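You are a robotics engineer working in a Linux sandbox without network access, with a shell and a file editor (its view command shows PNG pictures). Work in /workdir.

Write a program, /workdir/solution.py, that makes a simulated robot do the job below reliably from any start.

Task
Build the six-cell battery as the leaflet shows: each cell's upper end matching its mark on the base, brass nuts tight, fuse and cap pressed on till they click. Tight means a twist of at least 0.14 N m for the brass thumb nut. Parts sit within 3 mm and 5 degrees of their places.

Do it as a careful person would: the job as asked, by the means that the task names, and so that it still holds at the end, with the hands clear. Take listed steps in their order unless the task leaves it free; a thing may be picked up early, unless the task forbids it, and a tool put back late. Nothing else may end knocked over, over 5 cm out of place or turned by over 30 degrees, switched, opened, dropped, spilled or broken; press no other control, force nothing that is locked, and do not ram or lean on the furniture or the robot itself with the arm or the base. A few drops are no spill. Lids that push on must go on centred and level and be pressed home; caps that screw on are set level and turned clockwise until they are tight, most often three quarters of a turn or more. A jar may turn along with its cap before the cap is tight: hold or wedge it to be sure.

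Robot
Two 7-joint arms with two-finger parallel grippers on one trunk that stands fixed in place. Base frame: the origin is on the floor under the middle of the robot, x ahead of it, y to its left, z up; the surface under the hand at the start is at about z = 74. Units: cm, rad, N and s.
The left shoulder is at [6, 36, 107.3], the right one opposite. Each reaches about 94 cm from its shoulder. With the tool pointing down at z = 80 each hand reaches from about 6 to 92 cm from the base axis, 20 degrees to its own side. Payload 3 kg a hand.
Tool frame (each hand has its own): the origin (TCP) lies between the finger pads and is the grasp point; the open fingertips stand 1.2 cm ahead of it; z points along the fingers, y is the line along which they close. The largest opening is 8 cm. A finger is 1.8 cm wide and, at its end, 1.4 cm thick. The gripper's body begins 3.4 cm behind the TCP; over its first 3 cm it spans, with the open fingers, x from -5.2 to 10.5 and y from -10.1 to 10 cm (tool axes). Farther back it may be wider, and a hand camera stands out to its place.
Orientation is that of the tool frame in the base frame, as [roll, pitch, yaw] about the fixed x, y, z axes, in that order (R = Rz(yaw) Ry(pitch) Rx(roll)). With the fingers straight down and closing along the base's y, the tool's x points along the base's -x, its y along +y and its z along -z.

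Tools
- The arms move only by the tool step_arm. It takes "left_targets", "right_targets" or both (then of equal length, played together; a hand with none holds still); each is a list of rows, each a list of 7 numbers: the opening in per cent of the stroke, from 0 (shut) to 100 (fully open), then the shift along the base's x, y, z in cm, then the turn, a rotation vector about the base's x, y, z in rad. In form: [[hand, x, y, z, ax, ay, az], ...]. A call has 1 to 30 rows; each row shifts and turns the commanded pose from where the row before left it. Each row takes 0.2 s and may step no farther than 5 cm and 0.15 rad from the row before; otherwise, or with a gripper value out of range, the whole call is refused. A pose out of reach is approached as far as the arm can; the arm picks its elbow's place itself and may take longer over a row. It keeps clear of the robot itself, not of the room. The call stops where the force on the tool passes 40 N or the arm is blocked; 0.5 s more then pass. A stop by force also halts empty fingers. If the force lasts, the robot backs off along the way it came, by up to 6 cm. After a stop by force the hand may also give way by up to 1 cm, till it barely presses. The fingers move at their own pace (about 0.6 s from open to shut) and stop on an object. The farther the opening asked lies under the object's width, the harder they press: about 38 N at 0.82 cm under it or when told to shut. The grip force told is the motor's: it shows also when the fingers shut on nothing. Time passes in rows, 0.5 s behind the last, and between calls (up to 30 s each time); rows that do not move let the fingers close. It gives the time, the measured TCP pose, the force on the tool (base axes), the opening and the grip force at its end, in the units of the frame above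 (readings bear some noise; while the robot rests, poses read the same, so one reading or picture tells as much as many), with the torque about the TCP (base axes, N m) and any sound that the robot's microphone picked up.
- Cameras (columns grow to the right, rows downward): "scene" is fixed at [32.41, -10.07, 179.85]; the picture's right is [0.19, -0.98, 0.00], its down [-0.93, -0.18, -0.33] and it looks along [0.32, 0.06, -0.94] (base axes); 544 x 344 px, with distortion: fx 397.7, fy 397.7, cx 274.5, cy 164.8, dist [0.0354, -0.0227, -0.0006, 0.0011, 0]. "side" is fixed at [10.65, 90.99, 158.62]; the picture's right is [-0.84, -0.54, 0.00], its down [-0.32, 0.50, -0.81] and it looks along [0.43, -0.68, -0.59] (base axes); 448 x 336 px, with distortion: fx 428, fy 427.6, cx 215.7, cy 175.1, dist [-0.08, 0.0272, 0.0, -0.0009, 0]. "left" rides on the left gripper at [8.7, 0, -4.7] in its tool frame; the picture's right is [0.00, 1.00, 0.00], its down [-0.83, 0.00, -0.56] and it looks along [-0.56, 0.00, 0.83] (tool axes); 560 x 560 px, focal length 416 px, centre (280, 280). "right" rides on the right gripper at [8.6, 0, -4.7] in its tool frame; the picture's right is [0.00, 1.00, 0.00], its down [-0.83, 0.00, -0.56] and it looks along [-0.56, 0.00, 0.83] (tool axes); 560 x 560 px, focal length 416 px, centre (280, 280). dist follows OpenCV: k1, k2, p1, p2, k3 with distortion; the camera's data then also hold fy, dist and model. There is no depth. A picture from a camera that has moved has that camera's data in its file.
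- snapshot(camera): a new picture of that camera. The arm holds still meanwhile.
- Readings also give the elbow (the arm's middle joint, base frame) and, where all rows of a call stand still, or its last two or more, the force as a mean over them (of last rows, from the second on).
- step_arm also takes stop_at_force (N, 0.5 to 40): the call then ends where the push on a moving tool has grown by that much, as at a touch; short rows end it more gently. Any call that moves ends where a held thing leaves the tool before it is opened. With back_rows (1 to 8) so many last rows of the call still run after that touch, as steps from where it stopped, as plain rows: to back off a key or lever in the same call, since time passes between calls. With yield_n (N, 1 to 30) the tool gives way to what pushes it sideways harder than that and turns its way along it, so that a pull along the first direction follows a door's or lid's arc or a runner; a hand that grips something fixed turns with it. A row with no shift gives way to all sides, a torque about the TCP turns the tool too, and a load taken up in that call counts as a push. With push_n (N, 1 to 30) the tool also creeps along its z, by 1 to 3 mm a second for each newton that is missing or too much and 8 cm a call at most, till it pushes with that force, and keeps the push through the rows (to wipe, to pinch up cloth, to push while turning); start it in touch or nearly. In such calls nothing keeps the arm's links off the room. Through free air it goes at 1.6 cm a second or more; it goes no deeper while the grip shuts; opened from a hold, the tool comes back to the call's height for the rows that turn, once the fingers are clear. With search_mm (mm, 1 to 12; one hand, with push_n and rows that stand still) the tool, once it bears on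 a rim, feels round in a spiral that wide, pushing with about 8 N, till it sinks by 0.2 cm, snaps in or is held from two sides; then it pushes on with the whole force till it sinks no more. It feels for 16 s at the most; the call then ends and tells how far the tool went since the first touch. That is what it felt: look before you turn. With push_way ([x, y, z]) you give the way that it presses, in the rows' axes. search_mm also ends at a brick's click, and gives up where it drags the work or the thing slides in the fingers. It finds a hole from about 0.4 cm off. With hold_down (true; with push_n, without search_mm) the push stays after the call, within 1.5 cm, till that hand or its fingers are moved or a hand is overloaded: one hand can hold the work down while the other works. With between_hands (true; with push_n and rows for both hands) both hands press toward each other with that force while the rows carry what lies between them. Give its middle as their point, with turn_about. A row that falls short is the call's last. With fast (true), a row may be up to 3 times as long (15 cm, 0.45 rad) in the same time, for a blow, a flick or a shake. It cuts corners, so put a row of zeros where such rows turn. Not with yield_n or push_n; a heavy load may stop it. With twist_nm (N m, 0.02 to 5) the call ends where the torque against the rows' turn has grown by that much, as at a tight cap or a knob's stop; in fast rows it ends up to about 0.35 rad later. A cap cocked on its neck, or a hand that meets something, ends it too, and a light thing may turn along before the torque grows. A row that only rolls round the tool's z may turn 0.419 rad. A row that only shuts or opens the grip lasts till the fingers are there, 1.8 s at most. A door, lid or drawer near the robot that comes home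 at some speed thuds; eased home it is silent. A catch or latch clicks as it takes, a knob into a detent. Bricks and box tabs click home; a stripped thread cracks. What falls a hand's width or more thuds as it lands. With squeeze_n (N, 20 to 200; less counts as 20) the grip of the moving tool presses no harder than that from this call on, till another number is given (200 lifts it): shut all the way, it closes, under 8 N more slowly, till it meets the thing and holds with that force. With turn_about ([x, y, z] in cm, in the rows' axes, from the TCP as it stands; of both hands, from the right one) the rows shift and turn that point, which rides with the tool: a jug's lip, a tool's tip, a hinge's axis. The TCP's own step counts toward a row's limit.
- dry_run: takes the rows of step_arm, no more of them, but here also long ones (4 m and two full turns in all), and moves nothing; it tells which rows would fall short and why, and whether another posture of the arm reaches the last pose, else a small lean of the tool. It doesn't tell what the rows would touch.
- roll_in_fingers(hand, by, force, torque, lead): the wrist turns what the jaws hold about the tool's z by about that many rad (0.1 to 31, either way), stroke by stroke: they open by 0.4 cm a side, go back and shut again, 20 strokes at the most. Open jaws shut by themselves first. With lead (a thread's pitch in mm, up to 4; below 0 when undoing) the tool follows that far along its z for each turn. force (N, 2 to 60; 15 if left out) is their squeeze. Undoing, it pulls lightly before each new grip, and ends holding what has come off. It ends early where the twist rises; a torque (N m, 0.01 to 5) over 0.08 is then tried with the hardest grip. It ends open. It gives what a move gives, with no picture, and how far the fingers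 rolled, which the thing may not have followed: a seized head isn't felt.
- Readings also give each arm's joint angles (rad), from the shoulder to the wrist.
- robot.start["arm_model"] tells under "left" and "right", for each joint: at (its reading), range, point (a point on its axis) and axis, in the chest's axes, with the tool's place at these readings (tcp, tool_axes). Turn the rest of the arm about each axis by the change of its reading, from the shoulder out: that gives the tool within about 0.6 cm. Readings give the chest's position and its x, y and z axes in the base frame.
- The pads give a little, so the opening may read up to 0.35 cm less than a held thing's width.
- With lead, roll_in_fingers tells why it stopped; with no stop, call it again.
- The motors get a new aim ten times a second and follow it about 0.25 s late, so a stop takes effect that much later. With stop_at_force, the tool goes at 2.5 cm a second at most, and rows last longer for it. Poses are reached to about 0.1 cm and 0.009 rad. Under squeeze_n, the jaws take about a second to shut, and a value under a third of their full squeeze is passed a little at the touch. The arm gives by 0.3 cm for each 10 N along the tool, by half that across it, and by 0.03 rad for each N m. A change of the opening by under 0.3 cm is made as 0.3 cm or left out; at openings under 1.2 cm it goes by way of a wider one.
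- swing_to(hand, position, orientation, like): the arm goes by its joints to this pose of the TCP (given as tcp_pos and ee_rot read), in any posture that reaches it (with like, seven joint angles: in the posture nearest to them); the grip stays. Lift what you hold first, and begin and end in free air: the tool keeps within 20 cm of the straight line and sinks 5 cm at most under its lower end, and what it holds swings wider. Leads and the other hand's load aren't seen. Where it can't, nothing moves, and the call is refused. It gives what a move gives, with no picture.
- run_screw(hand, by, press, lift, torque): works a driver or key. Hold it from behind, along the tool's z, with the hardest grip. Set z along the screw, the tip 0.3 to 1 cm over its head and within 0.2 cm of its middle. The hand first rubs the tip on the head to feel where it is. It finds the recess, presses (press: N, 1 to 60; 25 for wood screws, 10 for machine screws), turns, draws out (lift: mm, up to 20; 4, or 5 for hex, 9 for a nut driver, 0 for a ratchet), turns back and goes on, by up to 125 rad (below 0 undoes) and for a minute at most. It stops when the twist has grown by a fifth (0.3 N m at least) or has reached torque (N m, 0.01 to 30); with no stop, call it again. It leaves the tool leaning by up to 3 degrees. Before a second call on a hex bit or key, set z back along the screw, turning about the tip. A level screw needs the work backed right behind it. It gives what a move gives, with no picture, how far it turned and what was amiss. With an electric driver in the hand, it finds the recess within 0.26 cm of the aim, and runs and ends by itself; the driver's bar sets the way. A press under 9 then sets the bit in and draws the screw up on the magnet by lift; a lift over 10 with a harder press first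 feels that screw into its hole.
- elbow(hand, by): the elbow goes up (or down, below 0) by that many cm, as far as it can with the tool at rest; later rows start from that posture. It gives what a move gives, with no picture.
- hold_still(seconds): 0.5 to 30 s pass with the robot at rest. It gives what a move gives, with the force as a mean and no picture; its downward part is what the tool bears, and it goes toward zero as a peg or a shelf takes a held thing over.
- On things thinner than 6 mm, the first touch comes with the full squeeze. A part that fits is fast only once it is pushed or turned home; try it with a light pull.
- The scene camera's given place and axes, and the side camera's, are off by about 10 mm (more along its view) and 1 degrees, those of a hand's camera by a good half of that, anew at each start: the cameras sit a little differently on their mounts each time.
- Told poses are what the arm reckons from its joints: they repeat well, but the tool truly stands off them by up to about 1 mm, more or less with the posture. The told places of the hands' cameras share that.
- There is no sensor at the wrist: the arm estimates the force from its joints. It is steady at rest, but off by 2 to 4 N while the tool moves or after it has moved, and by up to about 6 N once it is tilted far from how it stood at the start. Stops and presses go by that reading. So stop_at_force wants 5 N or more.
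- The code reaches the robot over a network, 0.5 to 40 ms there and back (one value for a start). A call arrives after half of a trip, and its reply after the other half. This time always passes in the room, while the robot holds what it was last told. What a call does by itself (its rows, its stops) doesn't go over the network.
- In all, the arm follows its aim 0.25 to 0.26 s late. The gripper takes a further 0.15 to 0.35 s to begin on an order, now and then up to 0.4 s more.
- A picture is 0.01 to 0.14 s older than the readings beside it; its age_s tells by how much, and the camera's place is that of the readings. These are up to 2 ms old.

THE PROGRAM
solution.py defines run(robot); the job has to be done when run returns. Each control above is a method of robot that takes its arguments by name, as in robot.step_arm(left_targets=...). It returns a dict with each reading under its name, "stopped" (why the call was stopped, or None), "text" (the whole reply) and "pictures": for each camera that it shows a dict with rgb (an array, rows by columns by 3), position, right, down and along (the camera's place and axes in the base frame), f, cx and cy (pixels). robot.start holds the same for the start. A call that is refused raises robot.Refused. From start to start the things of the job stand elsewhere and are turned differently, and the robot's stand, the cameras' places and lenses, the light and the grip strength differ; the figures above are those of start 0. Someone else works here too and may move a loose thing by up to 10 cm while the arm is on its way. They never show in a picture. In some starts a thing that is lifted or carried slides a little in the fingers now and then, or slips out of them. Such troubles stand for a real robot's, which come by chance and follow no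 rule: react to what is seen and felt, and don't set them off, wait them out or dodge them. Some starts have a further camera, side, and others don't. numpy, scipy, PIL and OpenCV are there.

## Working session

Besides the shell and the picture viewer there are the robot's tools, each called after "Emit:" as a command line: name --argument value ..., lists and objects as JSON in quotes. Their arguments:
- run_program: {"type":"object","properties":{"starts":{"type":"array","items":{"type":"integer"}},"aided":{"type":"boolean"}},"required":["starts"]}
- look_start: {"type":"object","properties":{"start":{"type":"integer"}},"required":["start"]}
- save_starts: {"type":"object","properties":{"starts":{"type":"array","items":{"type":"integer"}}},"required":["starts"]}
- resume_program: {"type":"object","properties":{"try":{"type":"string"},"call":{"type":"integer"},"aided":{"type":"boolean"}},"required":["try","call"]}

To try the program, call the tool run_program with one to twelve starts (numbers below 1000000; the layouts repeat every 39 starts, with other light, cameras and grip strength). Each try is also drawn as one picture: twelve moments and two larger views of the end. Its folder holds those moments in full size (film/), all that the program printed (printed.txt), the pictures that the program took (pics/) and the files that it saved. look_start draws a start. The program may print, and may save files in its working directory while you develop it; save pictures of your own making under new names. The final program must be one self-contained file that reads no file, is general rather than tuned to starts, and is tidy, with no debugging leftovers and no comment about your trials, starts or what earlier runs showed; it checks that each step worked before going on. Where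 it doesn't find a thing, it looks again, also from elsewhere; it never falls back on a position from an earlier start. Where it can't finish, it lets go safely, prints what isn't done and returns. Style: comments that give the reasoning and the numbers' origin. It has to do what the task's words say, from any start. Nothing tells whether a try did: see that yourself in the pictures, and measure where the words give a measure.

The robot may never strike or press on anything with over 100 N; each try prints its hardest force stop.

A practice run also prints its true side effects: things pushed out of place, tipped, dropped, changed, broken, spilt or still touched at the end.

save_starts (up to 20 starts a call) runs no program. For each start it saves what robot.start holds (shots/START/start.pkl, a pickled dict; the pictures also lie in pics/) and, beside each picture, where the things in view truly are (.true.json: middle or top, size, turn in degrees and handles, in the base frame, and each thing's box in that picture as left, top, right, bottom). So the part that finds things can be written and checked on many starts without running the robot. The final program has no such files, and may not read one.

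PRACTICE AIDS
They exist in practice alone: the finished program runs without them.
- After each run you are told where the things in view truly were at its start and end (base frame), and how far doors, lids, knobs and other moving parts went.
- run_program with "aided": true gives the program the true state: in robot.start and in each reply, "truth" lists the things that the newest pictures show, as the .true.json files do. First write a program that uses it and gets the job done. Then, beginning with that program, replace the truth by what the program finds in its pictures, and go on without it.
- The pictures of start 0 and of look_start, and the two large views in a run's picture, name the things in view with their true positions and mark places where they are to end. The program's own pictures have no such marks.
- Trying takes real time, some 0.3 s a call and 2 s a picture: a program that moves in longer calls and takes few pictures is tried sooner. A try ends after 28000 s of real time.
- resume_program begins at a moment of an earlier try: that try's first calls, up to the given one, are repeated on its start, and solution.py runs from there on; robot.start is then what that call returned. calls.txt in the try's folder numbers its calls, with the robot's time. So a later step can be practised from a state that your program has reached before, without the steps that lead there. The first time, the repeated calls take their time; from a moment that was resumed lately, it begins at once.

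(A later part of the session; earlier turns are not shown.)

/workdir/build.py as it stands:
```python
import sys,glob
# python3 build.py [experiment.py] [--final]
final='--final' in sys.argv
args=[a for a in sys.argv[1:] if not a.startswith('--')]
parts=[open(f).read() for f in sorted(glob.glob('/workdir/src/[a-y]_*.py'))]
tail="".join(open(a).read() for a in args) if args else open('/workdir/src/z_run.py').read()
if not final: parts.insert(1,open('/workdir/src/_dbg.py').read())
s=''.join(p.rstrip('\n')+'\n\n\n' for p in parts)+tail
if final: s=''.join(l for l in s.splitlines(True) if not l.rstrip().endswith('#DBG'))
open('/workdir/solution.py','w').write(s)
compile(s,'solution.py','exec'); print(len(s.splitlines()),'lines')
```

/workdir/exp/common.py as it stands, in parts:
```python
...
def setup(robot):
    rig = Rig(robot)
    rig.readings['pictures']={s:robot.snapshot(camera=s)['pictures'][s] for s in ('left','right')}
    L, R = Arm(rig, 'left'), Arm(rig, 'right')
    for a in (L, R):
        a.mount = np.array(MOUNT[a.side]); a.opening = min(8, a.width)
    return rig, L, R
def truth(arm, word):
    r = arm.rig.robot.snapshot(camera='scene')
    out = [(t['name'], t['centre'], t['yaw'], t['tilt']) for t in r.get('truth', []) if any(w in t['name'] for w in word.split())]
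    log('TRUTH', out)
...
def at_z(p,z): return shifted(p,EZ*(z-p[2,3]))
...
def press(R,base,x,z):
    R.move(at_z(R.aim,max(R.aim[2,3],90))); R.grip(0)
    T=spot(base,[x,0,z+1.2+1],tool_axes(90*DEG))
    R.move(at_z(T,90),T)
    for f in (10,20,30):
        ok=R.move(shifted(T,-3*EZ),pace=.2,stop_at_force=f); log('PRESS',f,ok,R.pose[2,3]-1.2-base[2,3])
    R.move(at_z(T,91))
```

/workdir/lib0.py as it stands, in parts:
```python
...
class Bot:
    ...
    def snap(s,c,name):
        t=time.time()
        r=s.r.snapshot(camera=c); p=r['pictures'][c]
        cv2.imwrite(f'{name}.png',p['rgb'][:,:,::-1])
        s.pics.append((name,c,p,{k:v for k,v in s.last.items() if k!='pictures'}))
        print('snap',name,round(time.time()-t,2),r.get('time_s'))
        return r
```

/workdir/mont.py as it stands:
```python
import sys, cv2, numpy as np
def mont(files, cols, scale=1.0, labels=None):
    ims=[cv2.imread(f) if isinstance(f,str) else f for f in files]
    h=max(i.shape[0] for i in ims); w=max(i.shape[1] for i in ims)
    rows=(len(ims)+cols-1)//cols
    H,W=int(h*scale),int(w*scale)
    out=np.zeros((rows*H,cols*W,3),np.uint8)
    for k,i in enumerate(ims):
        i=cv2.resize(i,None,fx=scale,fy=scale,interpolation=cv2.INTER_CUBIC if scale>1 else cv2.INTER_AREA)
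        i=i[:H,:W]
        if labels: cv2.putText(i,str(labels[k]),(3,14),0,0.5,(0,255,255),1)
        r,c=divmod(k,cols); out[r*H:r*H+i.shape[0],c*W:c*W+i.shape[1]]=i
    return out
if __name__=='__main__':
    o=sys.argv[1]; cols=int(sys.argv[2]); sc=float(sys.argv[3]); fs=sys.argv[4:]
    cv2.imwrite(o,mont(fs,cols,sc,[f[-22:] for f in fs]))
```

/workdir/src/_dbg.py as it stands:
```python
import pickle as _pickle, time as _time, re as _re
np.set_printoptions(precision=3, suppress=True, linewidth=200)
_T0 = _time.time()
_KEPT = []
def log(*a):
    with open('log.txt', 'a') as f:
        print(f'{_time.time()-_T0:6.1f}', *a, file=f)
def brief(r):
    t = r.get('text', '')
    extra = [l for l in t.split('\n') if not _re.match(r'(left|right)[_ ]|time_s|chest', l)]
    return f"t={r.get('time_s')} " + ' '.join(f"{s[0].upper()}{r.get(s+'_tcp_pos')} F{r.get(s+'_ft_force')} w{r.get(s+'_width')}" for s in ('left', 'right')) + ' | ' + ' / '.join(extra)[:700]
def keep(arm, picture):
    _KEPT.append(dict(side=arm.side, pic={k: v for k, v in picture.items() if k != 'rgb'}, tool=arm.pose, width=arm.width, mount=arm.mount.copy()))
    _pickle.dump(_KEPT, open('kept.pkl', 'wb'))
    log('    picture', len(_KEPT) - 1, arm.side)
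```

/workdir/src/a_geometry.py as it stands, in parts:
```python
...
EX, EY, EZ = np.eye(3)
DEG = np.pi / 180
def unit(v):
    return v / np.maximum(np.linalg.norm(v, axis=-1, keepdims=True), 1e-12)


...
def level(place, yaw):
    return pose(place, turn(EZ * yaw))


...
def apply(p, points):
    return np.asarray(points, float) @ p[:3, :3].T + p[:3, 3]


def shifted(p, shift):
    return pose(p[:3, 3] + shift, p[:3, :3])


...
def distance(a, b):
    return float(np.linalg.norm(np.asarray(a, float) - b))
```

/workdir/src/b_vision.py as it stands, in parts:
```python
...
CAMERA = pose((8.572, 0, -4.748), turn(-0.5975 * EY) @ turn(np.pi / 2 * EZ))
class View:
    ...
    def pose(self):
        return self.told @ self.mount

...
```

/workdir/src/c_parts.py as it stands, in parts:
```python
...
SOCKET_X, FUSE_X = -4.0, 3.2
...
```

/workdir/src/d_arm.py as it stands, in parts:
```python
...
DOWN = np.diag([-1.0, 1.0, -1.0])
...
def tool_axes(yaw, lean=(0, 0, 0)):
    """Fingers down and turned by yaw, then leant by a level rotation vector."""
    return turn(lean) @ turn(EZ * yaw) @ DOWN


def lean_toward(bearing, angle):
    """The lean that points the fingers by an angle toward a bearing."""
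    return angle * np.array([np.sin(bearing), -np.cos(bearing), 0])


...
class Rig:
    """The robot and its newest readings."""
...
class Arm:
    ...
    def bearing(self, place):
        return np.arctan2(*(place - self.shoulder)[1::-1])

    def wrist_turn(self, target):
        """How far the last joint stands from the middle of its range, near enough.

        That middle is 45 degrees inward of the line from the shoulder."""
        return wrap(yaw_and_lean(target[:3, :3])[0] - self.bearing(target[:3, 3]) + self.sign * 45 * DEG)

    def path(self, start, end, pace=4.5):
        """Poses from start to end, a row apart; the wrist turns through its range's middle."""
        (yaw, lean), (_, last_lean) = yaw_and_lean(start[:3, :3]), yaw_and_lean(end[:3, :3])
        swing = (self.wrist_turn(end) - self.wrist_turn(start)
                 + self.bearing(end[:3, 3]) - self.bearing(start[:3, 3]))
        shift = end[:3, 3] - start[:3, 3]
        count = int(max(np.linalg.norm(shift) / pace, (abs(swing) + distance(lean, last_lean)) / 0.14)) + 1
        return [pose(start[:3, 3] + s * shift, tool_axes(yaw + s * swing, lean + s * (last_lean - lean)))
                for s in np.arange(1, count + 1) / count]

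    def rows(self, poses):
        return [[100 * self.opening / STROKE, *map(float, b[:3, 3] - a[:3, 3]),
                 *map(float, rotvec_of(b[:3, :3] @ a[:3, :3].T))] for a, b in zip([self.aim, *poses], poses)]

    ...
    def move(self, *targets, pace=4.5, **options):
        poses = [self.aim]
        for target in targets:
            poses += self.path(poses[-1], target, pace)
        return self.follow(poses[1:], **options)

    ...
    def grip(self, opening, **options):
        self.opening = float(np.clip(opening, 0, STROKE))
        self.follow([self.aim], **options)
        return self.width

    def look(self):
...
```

Emit:
resume_program --try "017_start36" --call 359 --aided true

```text
start 36: the program ran to its end; ended at 390 s after 30 calls; force stops 0; side effects: pack fuse is still touched; picture: runs/018_start36/film.png
truly, at the start (base frame, cm): battery base middle [62.4, -1.3, 79.4], turned -95.0 degrees; link strip middle [57.1, 22.3, 75.7], turned -90.0 degrees; black cell holder middle [69.1, 22.4, 76.0], turned -90.0 degrees; grey cell holder middle [39.3, -0.4, 74.6], turned 153.0 degrees; contact board middle [75.1, 22.4, 76.4], turned -90.0 degrees; battery cover middle [63.1, 22.4, 75.9], turned -90.0 degrees; lithium cell middle [46.2, -10.5, 77.5], turned 89.0 degrees; lithium cell middle [68.6, -20.6, 78.1], turned -93.0 degrees; lithium cell middle [79.9, -24.5, 77.5], turned -46.0 degrees; lithium cell middle [74.1, -15.7, 78.1], turned -93.0 degrees; lithium cell middle [73.9, -2.3, 77.5], turned -17.0 degrees; lithium cell middle [68.4, -25.8, 78.1], turned -93.0 degrees; brass thumb nut middle [53.7, -4.9, 74.6], turned 130.0 degrees; brass thumb nut middle [51.0, 0.9, 74.6], turned -24.0 degrees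; purple fuse middle [78.8, -5.7, 74.4], turned 29.0 degrees; red socket cap middle [71.4, -7.3, 74.8], turned 94.0 degrees
truly, at the end (base frame, cm): battery base middle [62.5, -1.2, 79.4], turned -95.0 degrees; link strip middle [62.5, -1.2, 75.3], turned -96.0 degrees; black cell holder middle [62.5, -1.2, 76.2], turned -96.0 degrees; grey cell holder middle [62.5, -1.2, 82.2], turned -96.0 degrees; contact board middle [62.5, -1.2, 83.8], turned -96.0 degrees; battery cover middle [62.5, -1.2, 83.5], turned -95.0 degrees; lithium cell middle [63.1, 4.8, 79.1], turned 153.0 degrees; lithium cell middle [62.9, 2.4, 79.1], turned -99.0 degrees; lithium cell middle [62.1, -4.7, 79.1], turned -51.0 degrees; lithium cell middle [61.9, -7.1, 79.1], turned -99.0 degrees; lithium cell middle [62.6, 0.0, 79.1], turned 96.0 degrees; lithium cell middle [62.4, -2.4, 79.1], turned -99.0 degrees; brass thumb nut middle [53.7, -4.9, 74.6], turned 130.0 degrees; purple fuse middle [62.1, -4.3, 85.5], turned 83.0 degrees; red socket cap middle [62.9, 2.8, 84.9], turned -96.0 degrees; small parts board middle [56.5, -20.5, 75.0], turned -90.0 degrees
```

```bash
cd /workdir; ./lg | sed -E 's/ L\[[^R]*R/ R/' | cut -c1-250 | tail -42; python3 mont.py tmp/m.png 4 0.7 $(ls runs/018_start36/pics/*_right.png | sort -t/ -k4 -n | tail -11)
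```

```text
  11.8     'right': 18} t=368.3 R[44.36, -18.61, 78.54] F[-0.8, 2.4, 1.8] w4.52
  12.4     picture 0 right
  13.0     'right': 1, 'stop_at_force': 6} t=370.1 R[44.41, -18.63, 75.58] F[0.9, 1.1, 1.1] w4.52
  13.5     picture 1 right
  13.5 [ 0.478  0.445  0.038  2.419  2.278  0.152 -2.625]
  14.1     'right': 1} t=371.9 R[44.41, -18.66, 75.56] F[1.2, 0.9, 1.9] w2.81
  14.1 W True 2.81
  14.6     picture 2 right
  15.2     'right': 3} t=373.1 R[44.39, -18.62, 77.56] F[0.5, 1.5, 1.3] w2.81
  15.9     'right': 4} t=374.4 R[44.42, -18.6, 92.06] F[-0.8, 0.4, 0.0] w2.81
  16.4     picture 3 right
  16.4 INHAND fuse [-0.048  0.044 -0.105  0.     0.009  0.   ] 0.1
  16.8 TRUTH [('purple fuse', [44.8, -18.2, 90.9], -40.0, 90)]
  16.8 goal (np.float64(3.0562116191001354), array([-0.1  , -1.165,  0.   ])) 1.7445354381391143
  19.6     'right': 23} t=379.7 R[60.93, -4.1, 93.29] F[-4.7, 2.8, -2.5] w2.81
  20.1     picture 4 right
  20.1 INHAND fuse [ 0.016  0.052  0.112 -0.001 -0.001  0.   ] 0.35
  20.1 [ 1.707  1.038 -0.967  2.199  0.977 -0.393 -2.824]
  20.6     'right': 2} t=380.7 R[61.1, -0.18, 90.35] F[-3.0, 2.2, -1.1] w2.81
  21.0     picture 5 right
  21.7     'right': 2} t=381.8 R[61.03, -8.14, 90.24] F[-2.5, 2.7, -0.4] w2.81
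  22.1     picture 6 right
  22.5     'right': 2} t=382.8 R[58.1, -4.19, 90.3] F[-3.0, 3.2, -1.2] w2.81
  22.9     picture 7 right
  23.0 FIT [62.297 -1.041 74.021] rot [ -0.946   0.475 -95.558] 0.7458563535911602
  24.1     'right': 1} t=383.8 R[61.06, -4.1, 89.34] F[-4.1, 1.7, -0.9] w2.81
  25.6     'right': 1} t=384.5 R[61.04, -4.16, 87.4] F[-1.6, 2.3, -0.6] w2.81
  27.4     'right': 2} t=385.4 R[61.12, -4.1, 87.42] F[-2.4, 2.8, -0.1] w2.81
  28.0     picture 8 right
  28.0 INHAND fuse [ 0.008  0.041  0.03   0.005 -0.031  0.   ] 0.28
  28.0 [ 1.695  1.215 -0.944  2.168  0.874 -0.386 -2.564]
  38.0     'right': 12, 'stop_at_force': 7} t=388.5 R[61.05, -4.1, 86.33] F[-1.3, 0.9, -3.3] w2.81 / stopped in row 12 (right hand): the force on the tool changed by as much as was asked; the commanded pose now lies on the row's line, as far along as
  38.0 OK 7 False [-0.013  0.085 10.962 -0.023 -0.004  0.016]
  38.6     picture 9 right
  38.6 INHAND fuse [-0.     0.049 -0.009  0.007  0.01   0.   ] 0.35
  39.3 TRUTH [('battery base', [62.5, -1.2, 79.4], -95.0, 0), ('purple fuse', [62.1, -4.3, 85.6], 83.0, 0)]
  45.8     'right': 4, 'stop_at_force': 14} t=389.9 R[61.05, -4.07, 86.3] F[-4.5, -1.0, 10.0] w2.81
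  45.8 OK 14 True [-0.     0.097 10.928 -0.018 -0.006 -0.002]
  46.4     picture 10 right
  46.4 INHAND fuse [ 0.     0.054 -0.001  0.006 -0.001  0.   ] 0.43
  47.2 TRUTH [('battery base', [62.5, -1.2, 79.4], -95.0, 0), ('purple fuse', [62.1, -4.3, 85.5], 83.0, 0)]
```

View /workdir/tmp/m.png

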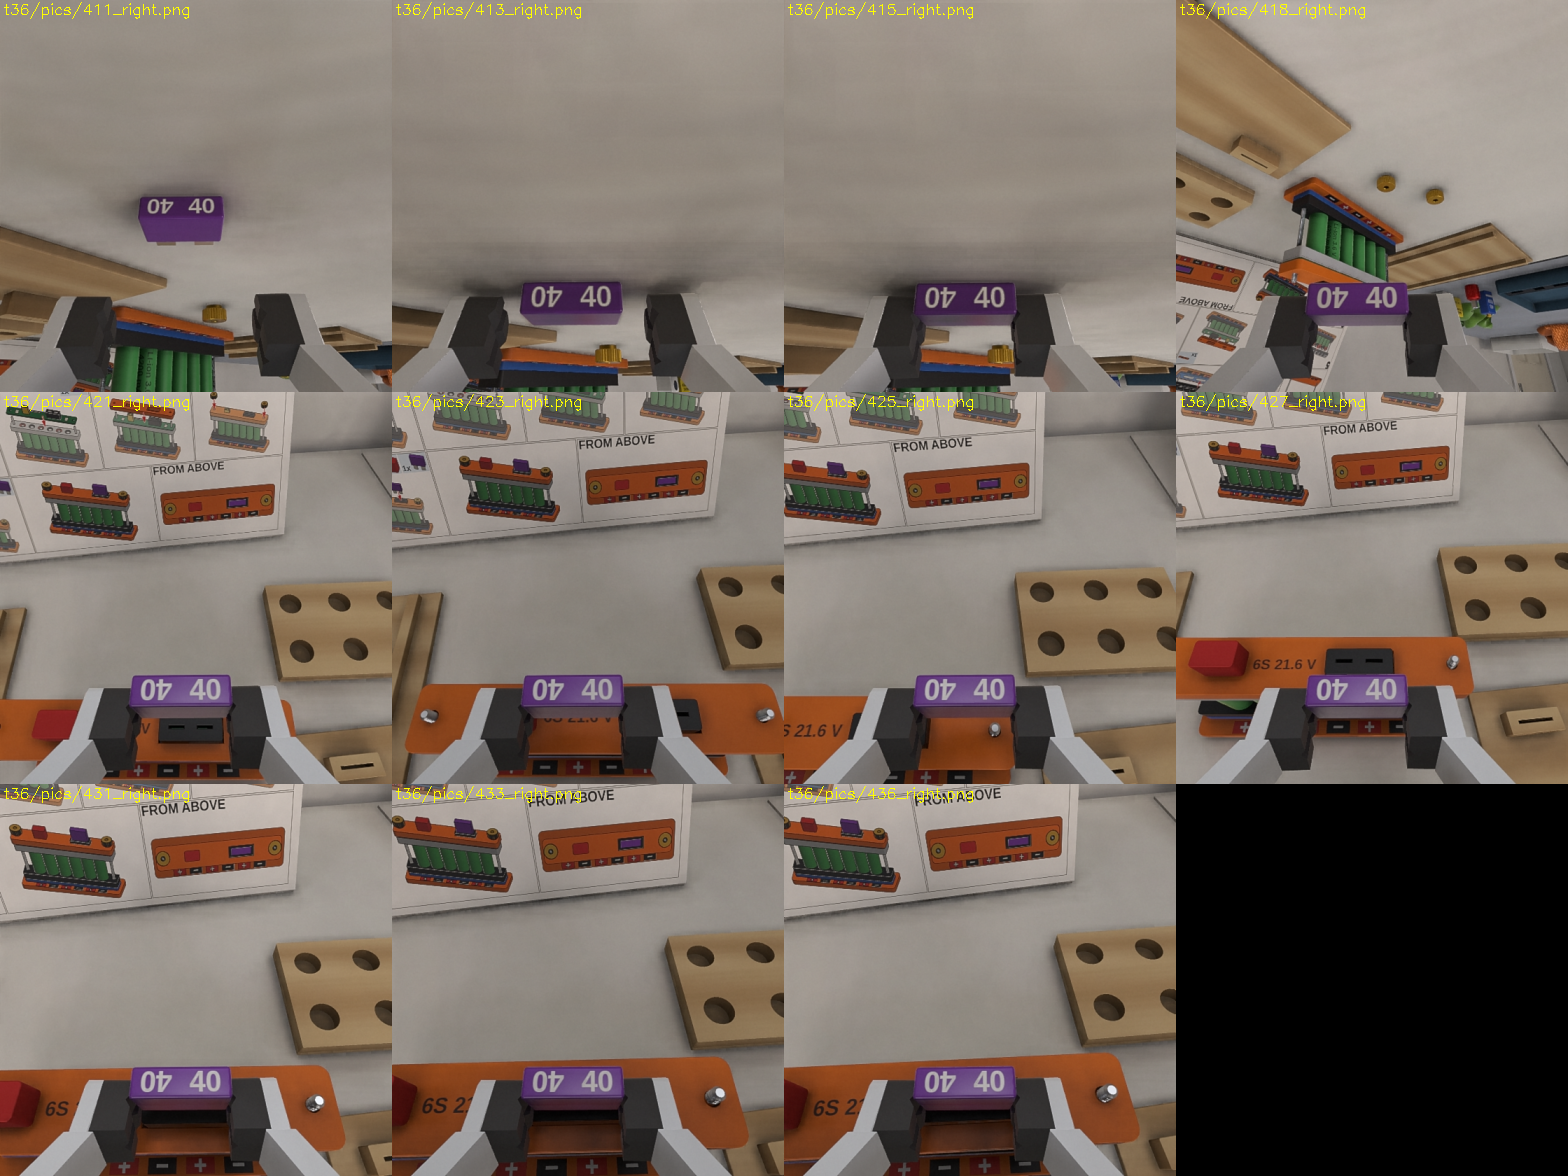

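```bash
cd /workdir; tail -3 runs/018_start36/calls.txt; cat > exp/e9.py <<'E'
def run(robot):
    rig,L,R=setup(robot); R.opening=0
    base=level([62.4,-1.04,74.0],-95.5*DEG)
    for f in (10,20):
        ok=R.move(shifted(R.aim,-1.2*EZ),pace=.15,stop_at_force=f); log('OK',f,ok); R.look(); truth(R,'fuse base')
        if 'snap' in rig.heard: break
    R.grip(4.5); R.look(); truth(R,'fuse base')
    R.move(shifted(R.aim,5*EZ)); R.look(); R.move(at_z(R.aim,96))
    press(R,base,FUSE_X,12.5); truth(R,'fuse base')
    R.grip(8)
    for yaw in (0,70,-60):
        R.move(pose([62.4,-1,99],tool_axes(yaw*DEG))); R.look()
    for yaw in (0,70,-60):
        R.move(pose([62.4,-1,92],tool_axes(yaw*DEG,lean_toward(yaw*DEG,-20*DEG)))@pose([0,0,-4])); R.look()
E
python3 build.py exp/common.py exp/e9.py
```

```text
387 389.9 s step_arm
388 389.9 s snapshot
389 390.0 s snapshot
634 lines
```

Emit:
resume_program --try "018_start36" --call 389 --aided true

```text
start 36: the program ran to its end; ended at 434 s after 36 calls; force stops 0; side effects: none; picture: runs/019_start36/film.png
truly, at the start (base frame, cm): battery base middle [62.4, -1.3, 79.4], turned -95.0 degrees; link strip middle [57.1, 22.3, 75.7], turned -90.0 degrees; black cell holder middle [69.1, 22.4, 76.0], turned -90.0 degrees; grey cell holder middle [39.3, -0.4, 74.6], turned 153.0 degrees; contact board middle [75.1, 22.4, 76.4], turned -90.0 degrees; battery cover middle [63.1, 22.4, 75.9], turned -90.0 degrees; lithium cell middle [46.2, -10.5, 77.5], turned 89.0 degrees; lithium cell middle [68.6, -20.6, 78.1], turned -93.0 degrees; lithium cell middle [79.9, -24.5, 77.5], turned -46.0 degrees; lithium cell middle [74.1, -15.7, 78.1], turned -93.0 degrees; lithium cell middle [73.9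, -2.3, 77.5], turned -17.0 degrees; lithium cell middle [68.4, -25.8, 78.1], turned -93.0 degrees; brass thumb nut middle [53.7, -4.9, 74.6], turned 130.0 degrees; brass thumb nut middle [51.0, 0.9, 74.6], turned -24.0 degrees; purple fuse middle [78.8, -5.7, 74.4], turned 29.0 degrees; red socket cap middle [71.4, -7.3, 74.8], turned 94.0 degrees
truly, at the end (base frame, cm): battery base middle [62.4, -1.2, 79.4], turned -96.0 degrees; link strip middle [62.4, -1.1, 75.3], turned -96.0 degrees; black cell holder middle [62.4, -1.1, 76.2], turned -96.0 degrees; grey cell holder middle [62.5, -1.1, 82.2], turned -96.0 degrees; contact board middle [62.4, -1.1, 83.8], turned -96.0 degrees; battery cover middle [62.4, -1.1, 83.5], turned -96.0 degrees; lithium cell middle [63.1, 4.8, 79.1], turned 153.0 degrees; lithium cell middle [62.9, 2.5, 79.1], turned -99.0 degrees; lithium cell middle [62.1, -4.7, 79.1], turned -51.0 degrees; lithium cell middle [61.8, -7.1, 79.1], turned -98.0 degrees; lithium cell middle [62.6, 0.1, 79.1], turned 95.0 degrees; lithium cell middle [62.4, -2.3, 79.1], turned -99.0 degrees; brass thumb nut middle [53.7, -4.9, 74.6], turned 130.0 degrees; brass thumb nut middle [51.0, 0.9, 74.6], turned -24.0 degrees; purple fuse middle [62.1, -4.3, 84.9], turned 84.0 degrees; red socket cap middle [62.9, 2.9, 84.9], turned -96.0 degrees
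```

```bash
cd /workdir; ./lg | sed -E 's/ L\[[^R]*R/ R/; s/; the commanded pose now lies.*back/ /' | cut -c1-450 | head -28; python3 mont.py tmp/m.png 4 0.7 $(ls runs/019_start36/pics/*_right.png | sort -t/ -k4 -n | tail -10)
```

```text
  42.9     'right': 9, 'stop_at_force': 10} t=392.2 R[61.0, -4.03, 85.85] F[-4.4, 0.5, 0.5] w2.81 / stopped in row 8 (right hand): the force on the tool changed by as much as was asked; the commanded pose now lies on the row's line, as far along as the tool got
  42.9 OK 10 False
  43.5     picture 0 right
  43.9 TRUTH [('battery base', [62.4, -1.2, 79.4], -96.0, 0), ('purple fuse', [62.1, -4.3, 85.1], 83.0, 0)]
  55.6     'right': 9, 'stop_at_force': 20} t=394.4 R[61.1, -4.03, 85.87] F[-3.7, 1.3, 0.7] w2.81 / stopped in row 8 (right hand): the force on the tool changed by as much as was asked; the commanded pose now lies on the row's line, as far along as the tool got
  55.6 OK 20 False
  56.0     picture 1 right
  56.5 TRUTH [('battery base', [62.5, -1.2, 79.4], -96.0, 0), ('purple fuse', [62.2, -4.3, 85.1], 83.0, 0)]
  61.7     'right': 1} t=396.1 R[61.12, -4.02, 85.87] F[-1.6, 1.9, 0.9] w4.52
  62.2     picture 2 right
  62.5 TRUTH [('battery base', [62.4, -1.2, 79.4], -96.0, 0), ('purple fuse', [62.1, -4.3, 85.1], 84.0, 0)]
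  62.8     'right': 2} t=397.1 R[61.12, -4.14, 90.83] F[-2.7, 2.1, -0.9] w4.52
  63.1     picture 3 right
  63.4     'right': 2} t=398.0 R[61.14, -4.19, 95.93] F[-1.9, 1.8, -1.3] w4.52
  63.7     'right': 1} t=398.8 R[61.12, -4.15, 95.9] F[-3.2, 2.3, -1.7] w4.52
  64.1     'right': 1} t=400.4 R[61.12, -4.16, 95.9] F[-3.3, 2.4, -1.9] w0.0
  65.6     'right': 30} t=406.9 R[62.04, -4.37, 90.21] F[1.2, 0.4, 1.2] w0.0
  65.8     'right': 2} t=407.8 R[62.0, -4.44, 88.64] F[1.1, 0.4, 1.2] w0.0
  69.1     'right': 16, 'stop_at_force': 10} t=410.0 R[62.09, -4.41, 87.94] F[0.0, 0.3, 1.8] w0.0 | heard: snap / stops so far: 1, the hardest at 40 N / stopped in row 8 (right hand): the force on the tool changed by as much as was asked; the commanded pose now lies on the row's line, as far along as the tool got
  69.1 PRESS 10 False 12.745092391423071
  79.2     'right': 12, 'stop_at_force': 20} t=412.1 R[62.18, -4.46, 87.82] F[2.8, -0.3, 3.9] w0.0 / stopped in row 8 (right hand): the force on the tool changed by as much as was asked; the commanded pose now lies on the row's line, as far along as the tool got
  79.2 PRESS 20 False 12.625092391423067
  93.3     'right': 11, 'stop_at_force': 30} t=414.5 R[62.17, -4.42, 87.82] F[-2.1, 0.9, 2.9] w0.0 / stopped in row 9 (right hand): the force on the tool changed by as much as was asked; the commanded pose now lies on the row's line, as far along as the tool got
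  93.3 PRESS 30 False 12.625092391423067
  95.5     'right': 1} t=415.2 R[61.94, -4.3, 90.86] F[-0.7, 1.2, -0.9] w0.0
  95.9 TRUTH [('battery base', [62.4, -1.2, 79.4], -96.0, 0), ('purple fuse', [62.1, -4.3, 84.9], 84.0, 0)]
  96.3     'right': 1} t=416.8 R[61.99, -4.28, 90.88] F[0.5, 0.0, -0.9] w7.94
  96.6     'right': 2} t=417.7 R[62.28, -1.07, 98.93] F[-0.9, 1.8, -0.8] w7.94
```

View /workdir/tmp/m.png

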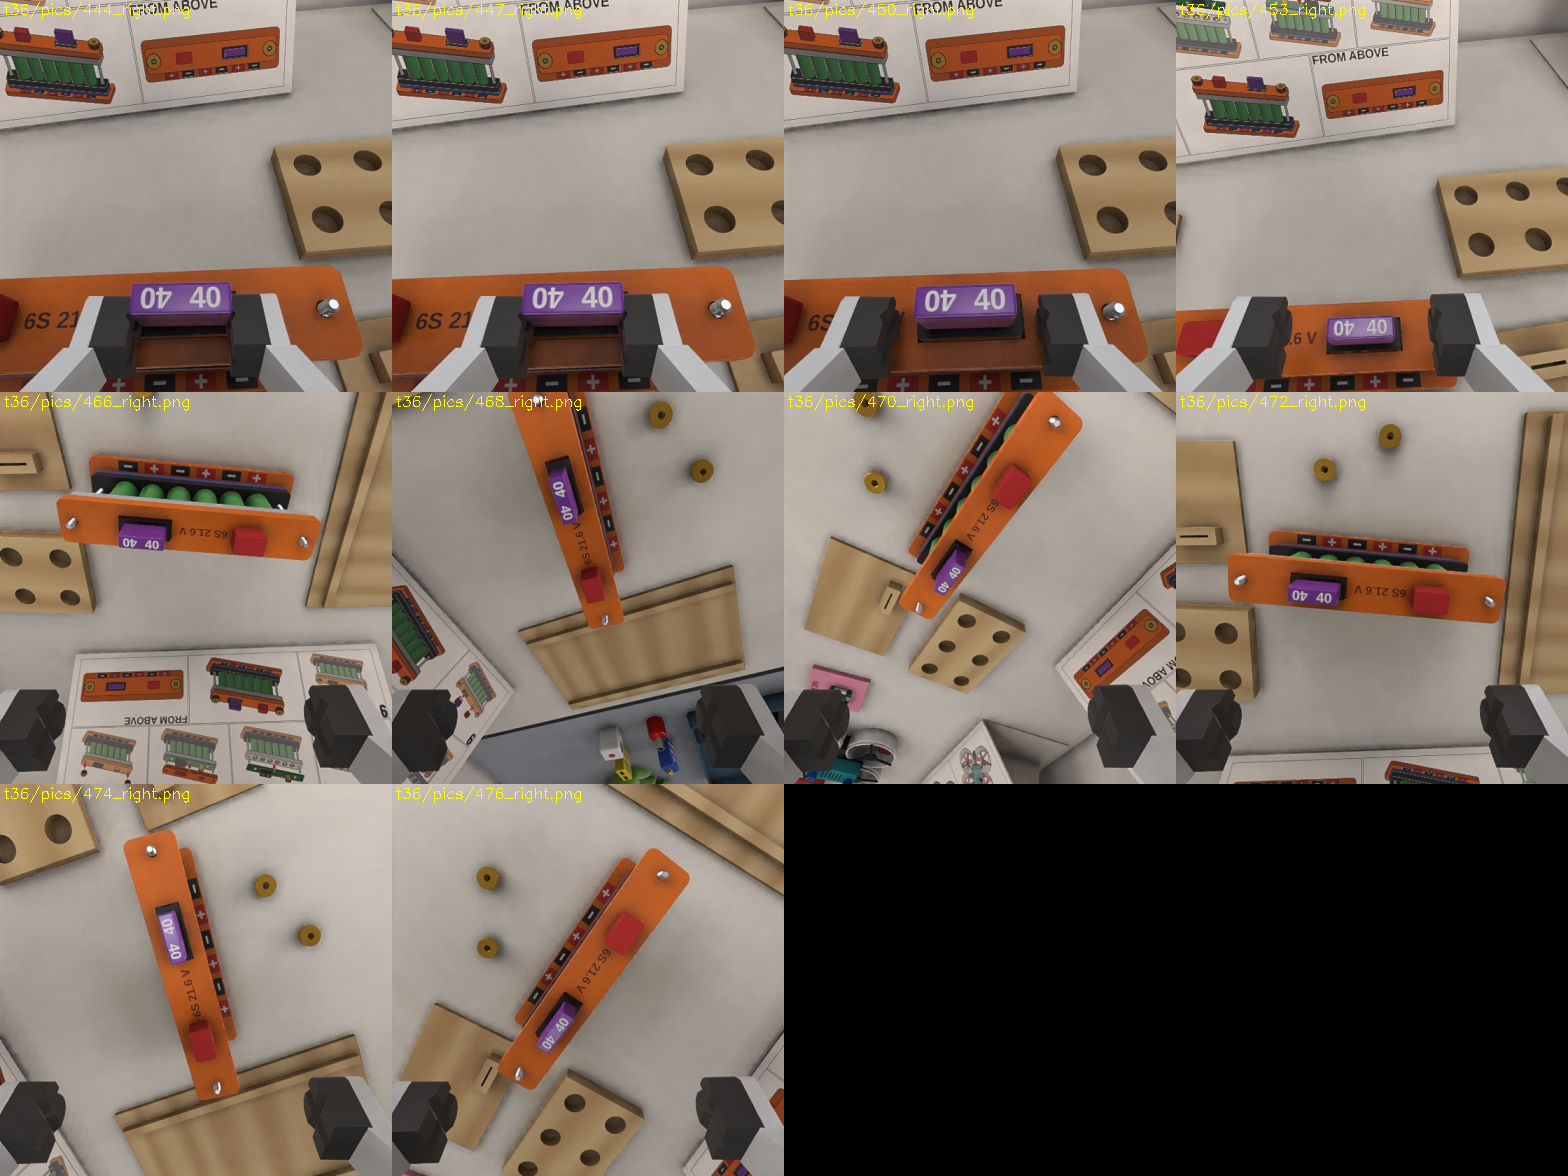

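```bash
cd /workdir
python3 - <<'E'
import re
s=open('src/d_arm.py').read()
s=s.replace('''    def path(self, start, end, pace=4.5):''','''    def reach_left(self, target):
        """By how much the wrist's centre stays within the arm's stretch (71.9 by its model).

        That centre is 20.7 behind the TCP and 8.8 off the tool's axis, toward the shoulder."""
        along, outward = target[:3, 2], unit((target[:3, 3] - self.shoulder) * (1, 1, 0))
        wrist = target[:3, 3] - 20.7 * along - 8.8 * unit(outward - along * (outward @ along))
        return 71.9 - distance(wrist, self.shoulder)

    def path(self, start, end, pace=4.5):''')
open('src/d_arm.py','w').write(s)
E
cat > exp/survey.py <<'E'
def camera_at(place, yaw, pitch):
    axes = tool_axes(yaw, lean_toward(yaw, pitch))
    return pose(np.array(place) - axes @ CAMERA[:3, 3], axes)
CORNERS=np.array([(x,y,z) for x in (-2.2,2.2) for y in (-10,10) for z in (-3.4,-9.5)]+[(10.6,0,-5.9),(9.6,0,-4.1),(0,0,1.2),(-5.2,0,-3.7)])
def run(robot):
    rig = Rig(robot)
    arms = [Arm(rig, 'left'), Arm(rig, 'right')]
    truth={}
    for arm in arms[::-1]:
        arm.move(shifted(arm.aim, EZ * max(0, 108 - arm.aim[2, 3])), pose([40, 50 * arm.sign, 110], DOWN))
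    for arm in arms:
        for x, y, p in [(36,32,4),(36,18,4),(36,4,4),(46,4,-18),(46,18,-18),(46,32,-18),(62,32,-18),(62,18,-18),(62,4,-18)]:
            if not arm.move(camera_at([x, y * arm.sign, 116], 0, p * DEG)): log('SHORT survey',x,y,p)
            arm.look()
        b=[t for t in robot.snapshot(camera='scene')['truth']+robot.start['truth'] if t['name']=='battery base'][0]
        c=np.array([*b['centre'][:2],77])
        options=[(0,26),(-24,30),(14,34),(-12,24),(-30,26),(0,36),(-34,34)]
        for k,w in enumerate((-145,-100,-50,0,50,100,145)[::arm.sign]):
            for p,d in options[k%3:]+options[:k%3]:
                yaw=arm.bearing(c)-arm.sign*45*DEG+w*DEG
                T=camera_at([0,0,0],yaw,p*DEG); T=shifted(T,c-d*(T@CAMERA)[:3,2])
                P=apply(T,CORNERS)
                if arm.reach_left(T)>2 and abs(arm.wrist_turn(T))<155*DEG and P[:,2].min()>89 and np.all(P[:,0]<77+0.25*(P[:,2]-74)):
                    if not arm.move(T): log('SHORT',w,p,d)
                    arm.look(); log('CAL',arm.side,w,p,d); break
        t=_time.time(); r=robot.dry_run(**{arm.side+'_targets':arm.rows(arm.path(arm.aim,pose([40, 50 * arm.sign, 110], DOWN)))[:30]}); log('DRY',_time.time()-t,r)
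        arm.move(at_z(arm.aim,max(arm.aim[2,3],100)),pose([40, 50 * arm.sign, 110], DOWN))
    robot.snapshot(camera='scene')
def at_z(p,z): return shifted(p,EZ*(z-p[2,3]))
E
python3 build.py exp/survey.py
```

```text
602 lines
```

Emit:
run_program --starts '[39,40]' --aided true

```text
start 39: the program ran to its end; ended at 83 s after 75 calls; force stops 0; side effects: none; picture: runs/020_start39/film.png
truly, at the start (base frame, cm): battery base middle [73.3, -0.9, 79.4], turned -91.0 degrees; link strip middle [57.4, -5.9, 74.3], turned -9.0 degrees; black cell holder middle [76.1, 21.7, 76.0], turned -91.0 degrees; grey cell holder middle [51.8, 17.7, 75.0], turned 26.0 degrees; contact board middle [85.0, 18.9, 75.6], turned 88.0 degrees; battery cover middle [70.1, 21.8, 75.9], turned -91.0 degrees; lithium cell middle [52.9, -26.4, 77.5], turned -140.0 degrees; lithium cell middle [85.1, -22.5, 78.1], turned -89.0 degrees; lithium cell middle [79.6, -30.8, 77.5], turned -11.0 degrees; lithium cell middle [90.3, -17.2, 78.1], turned -89.0 degrees; lithium cell middle [87.5, -37.8, 77.5], turned 35.0 degrees; lithium cell middle [85.2, -27.7, 78.1], turned -89.0 degrees; brass thumb nut middle [60.7, -19.7, 74.6], turned -132.0 degrees; brass thumb nut middle [60.4, 2.8, 74.6], turned 81.0 degrees; purple fuse middle [83.9, 3.1, 74.4], turned 160.0 degrees; red socket cap middle [64.2, 5.3, 74.8], turned 99.0 degrees
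truly, at the end (base frame, cm): battery base middle [73.3, -0.9, 79.4], turned -91.0 degrees; link strip middle [57.4, -5.9, 74.3], turned -9.0 degrees; black cell holder middle [76.1, 21.7, 76.0], turned -91.0 degrees; grey cell holder middle [51.8, 17.7, 75.0], turned 26.0 degrees; contact board middle [85.0, 18.9, 75.6], turned 88.0 degrees; battery cover middle [70.1, 21.8, 75.9], turned -91.0 degrees; lithium cell middle [52.9, -26.4, 77.5], turned -140.0 degrees; lithium cell middle [85.1, -22.5, 78.1], turned -89.0 degrees; lithium cell middle [79.6, -30.8, 77.5], turned -11.0 degrees; lithium cell middle [90.3, -17.2, 78.1], turned -89.0 degrees; lithium cell middle [87.5, -37.8, 77.5], turned 35.0 degrees; lithium cell middle [85.2, -27.7, 78.1], turned -89.0 degrees; brass thumb nut middle [60.7, -19.7, 74.6], turned -132.0 degrees; brass thumb nut middle [60.4, 2.8, 74.6], turned 81.0 degrees; purple fuse middle [83.9, 3.1, 74.4], turned 160.0 degrees; red socket cap middle [64.2, 5.3, 74.8], turned 99.0 degrees

start 40: the program ran to its end; ended at 87 s after 75 calls; force stops 0; side effects: none; picture: runs/020_start40/film.png
truly, at the start (base frame, cm): battery base middle [44.0, -0.2, 79.4], turned -173.0 degrees; link strip middle [62.4, 20.8, 75.7], turned -102.0 degrees; black cell holder middle [74.1, 14.8, 75.8], turned 73.0 degrees; grey cell holder middle [54.2, 27.4, 75.0], turned -83.0 degrees; contact board middle [78.6, 9.6, 76.4], turned -102.0 degrees; battery cover middle [68.3, 19.5, 75.9], turned -102.0 degrees; lithium cell middle [73.1, -30.3, 77.5], turned 0.0 degrees; lithium cell middle [73.8, -14.9, 78.1], turned -93.0 degrees; lithium cell middle [44.4, -13.4, 77.5], turned -10.0 degrees; lithium cell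 middle [79.3, -9.9, 78.1], turned -93.0 degrees; lithium cell middle [65.1, -4.7, 77.5], turned 71.0 degrees; lithium cell middle [73.5, -20.0, 78.1], turned -93.0 degrees; brass thumb nut middle [88.5, -30.6, 74.6], turned 163.0 degrees; brass thumb nut middle [49.3, -27.1, 74.6], turned 71.0 degrees; purple fuse middle [51.0, -13.1, 74.4], turned 86.0 degrees; red socket cap middle [70.7, -34.5, 74.8], turned -7.0 degrees
truly, at the end (base frame, cm): battery base middle [44.0, -0.2, 79.4], turned -173.0 degrees; link strip middle [62.4, 20.8, 75.7], turned -102.0 degrees; black cell holder middle [74.1, 14.8, 75.8], turned 73.0 degrees; grey cell holder middle [54.2, 27.4, 75.0], turned -83.0 degrees; contact board middle [78.6, 9.6, 76.4], turned -102.0 degrees; battery cover middle [68.3, 19.5, 75.9], turned -102.0 degrees; lithium cell middle [73.1, -30.3, 77.5], turned 0.0 degrees; lithium cell middle [73.8, -14.9, 78.1], turned -93.0 degrees; lithium cell middle [44.4, -13.4, 77.5], turned -10.0 degrees; lithium cell middle [79.3, -9.9, 78.1], turned -93.0 degrees; lithium cell middle [65.1, -4.7, 77.5], turned 71.0 degrees; lithium cell middle [73.5, -20.0, 78.1], turned -93.0 degrees; brass thumb nut middle [88.5, -30.6, 74.6], turned 163.0 degrees; brass thumb nut middle [49.3, -27.1, 74.6], turned 71.0 degrees; purple fuse middle [51.0, -13.1, 74.4], turned 86.0 degrees; red socket cap middle [70.7, -34.5, 74.8], turned -7.0 degrees
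```

```bash
cd /workdir; grep -hE "SHORT|CAL|DRY" runs/020_start39/log.txt | cut -c1-400; tail -1 runs/020_start39/log.txt | cut -c1-60; grep -hE "SHORT" runs/020_start40/log.txt; du -sh runs/020_start39; df -h . | tail -1; python3 mont.py tmp/m.png 6 0.48 $(ls runs/020_start39/pics/*_left.png runs/020_start39/pics/*_right.png | grep -v 000_ | sort -t/ -k4 -n)
```

```text
  12.0 CAL left -145 -24 30
  13.1 CAL left -100 -24 30
  14.5 CAL left -50 -30 26
  15.6 CAL left 0 0 26
  16.7 CAL left 50 14 34
  17.9 CAL left 100 14 34
  18.9 CAL left 145 0 26
  18.9 DRY 0.06680703163146973 {'stopped': None, 'text': 'every row is in reach', 'every row is in reach': '', 'truth': [{'name': 'battery base', 'centre': [73.3, -0.9, 79.4], 'size': [19.2, 5.2, 10.8], 'yaw': -91.0, 'tilt': 0, 'foot_top_z': [74.0, 84.8]}, {'name': 'link strip', 'centre': [57.4, -5.9, 74.3], 'size': [18.0, 2.8, 0.6], 'yaw': -9.0, 'tilt': 0, 'foot_top_z': [74.0, 74.6]}, {'name': 'b
  30.6 CAL right 145 -24 30
  31.7 CAL right 100 -24 30
  32.9 CAL right 50 -30 26
  34.0 CAL right 0 0 26
  34.9 CAL right -50 14 34
  36.0 CAL right -100 14 34
  37.0 CAL right -145 0 26
  37.1 DRY 0.07795357704162598 {'stopped': None, 'text': 'every row is in reach', 'every row is in reach': '', 'truth': [{'name': 'battery base', 'centre': [73.3, -0.9, 79.4], 'size': [19.2, 5.2, 10.8], 'yaw': -91.0, 'tilt': 0, 'foot_top_z': [74.0, 84.8]}, {'name': 'link strip', 'centre': [57.4, -5.9, 74.3], 'size': [18.0, 2.8, 0.6], 'yaw': -9.0, 'tilt': 0, 'foot_top_z': [74.0, 74.6]}, {'name': 'b
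  38.1     step_arm {'right_targets': 17} t=82.7 L[40.13, 49
19M	runs/020_start39
/dev/vda        252G  2.0G   80G   3% /
```

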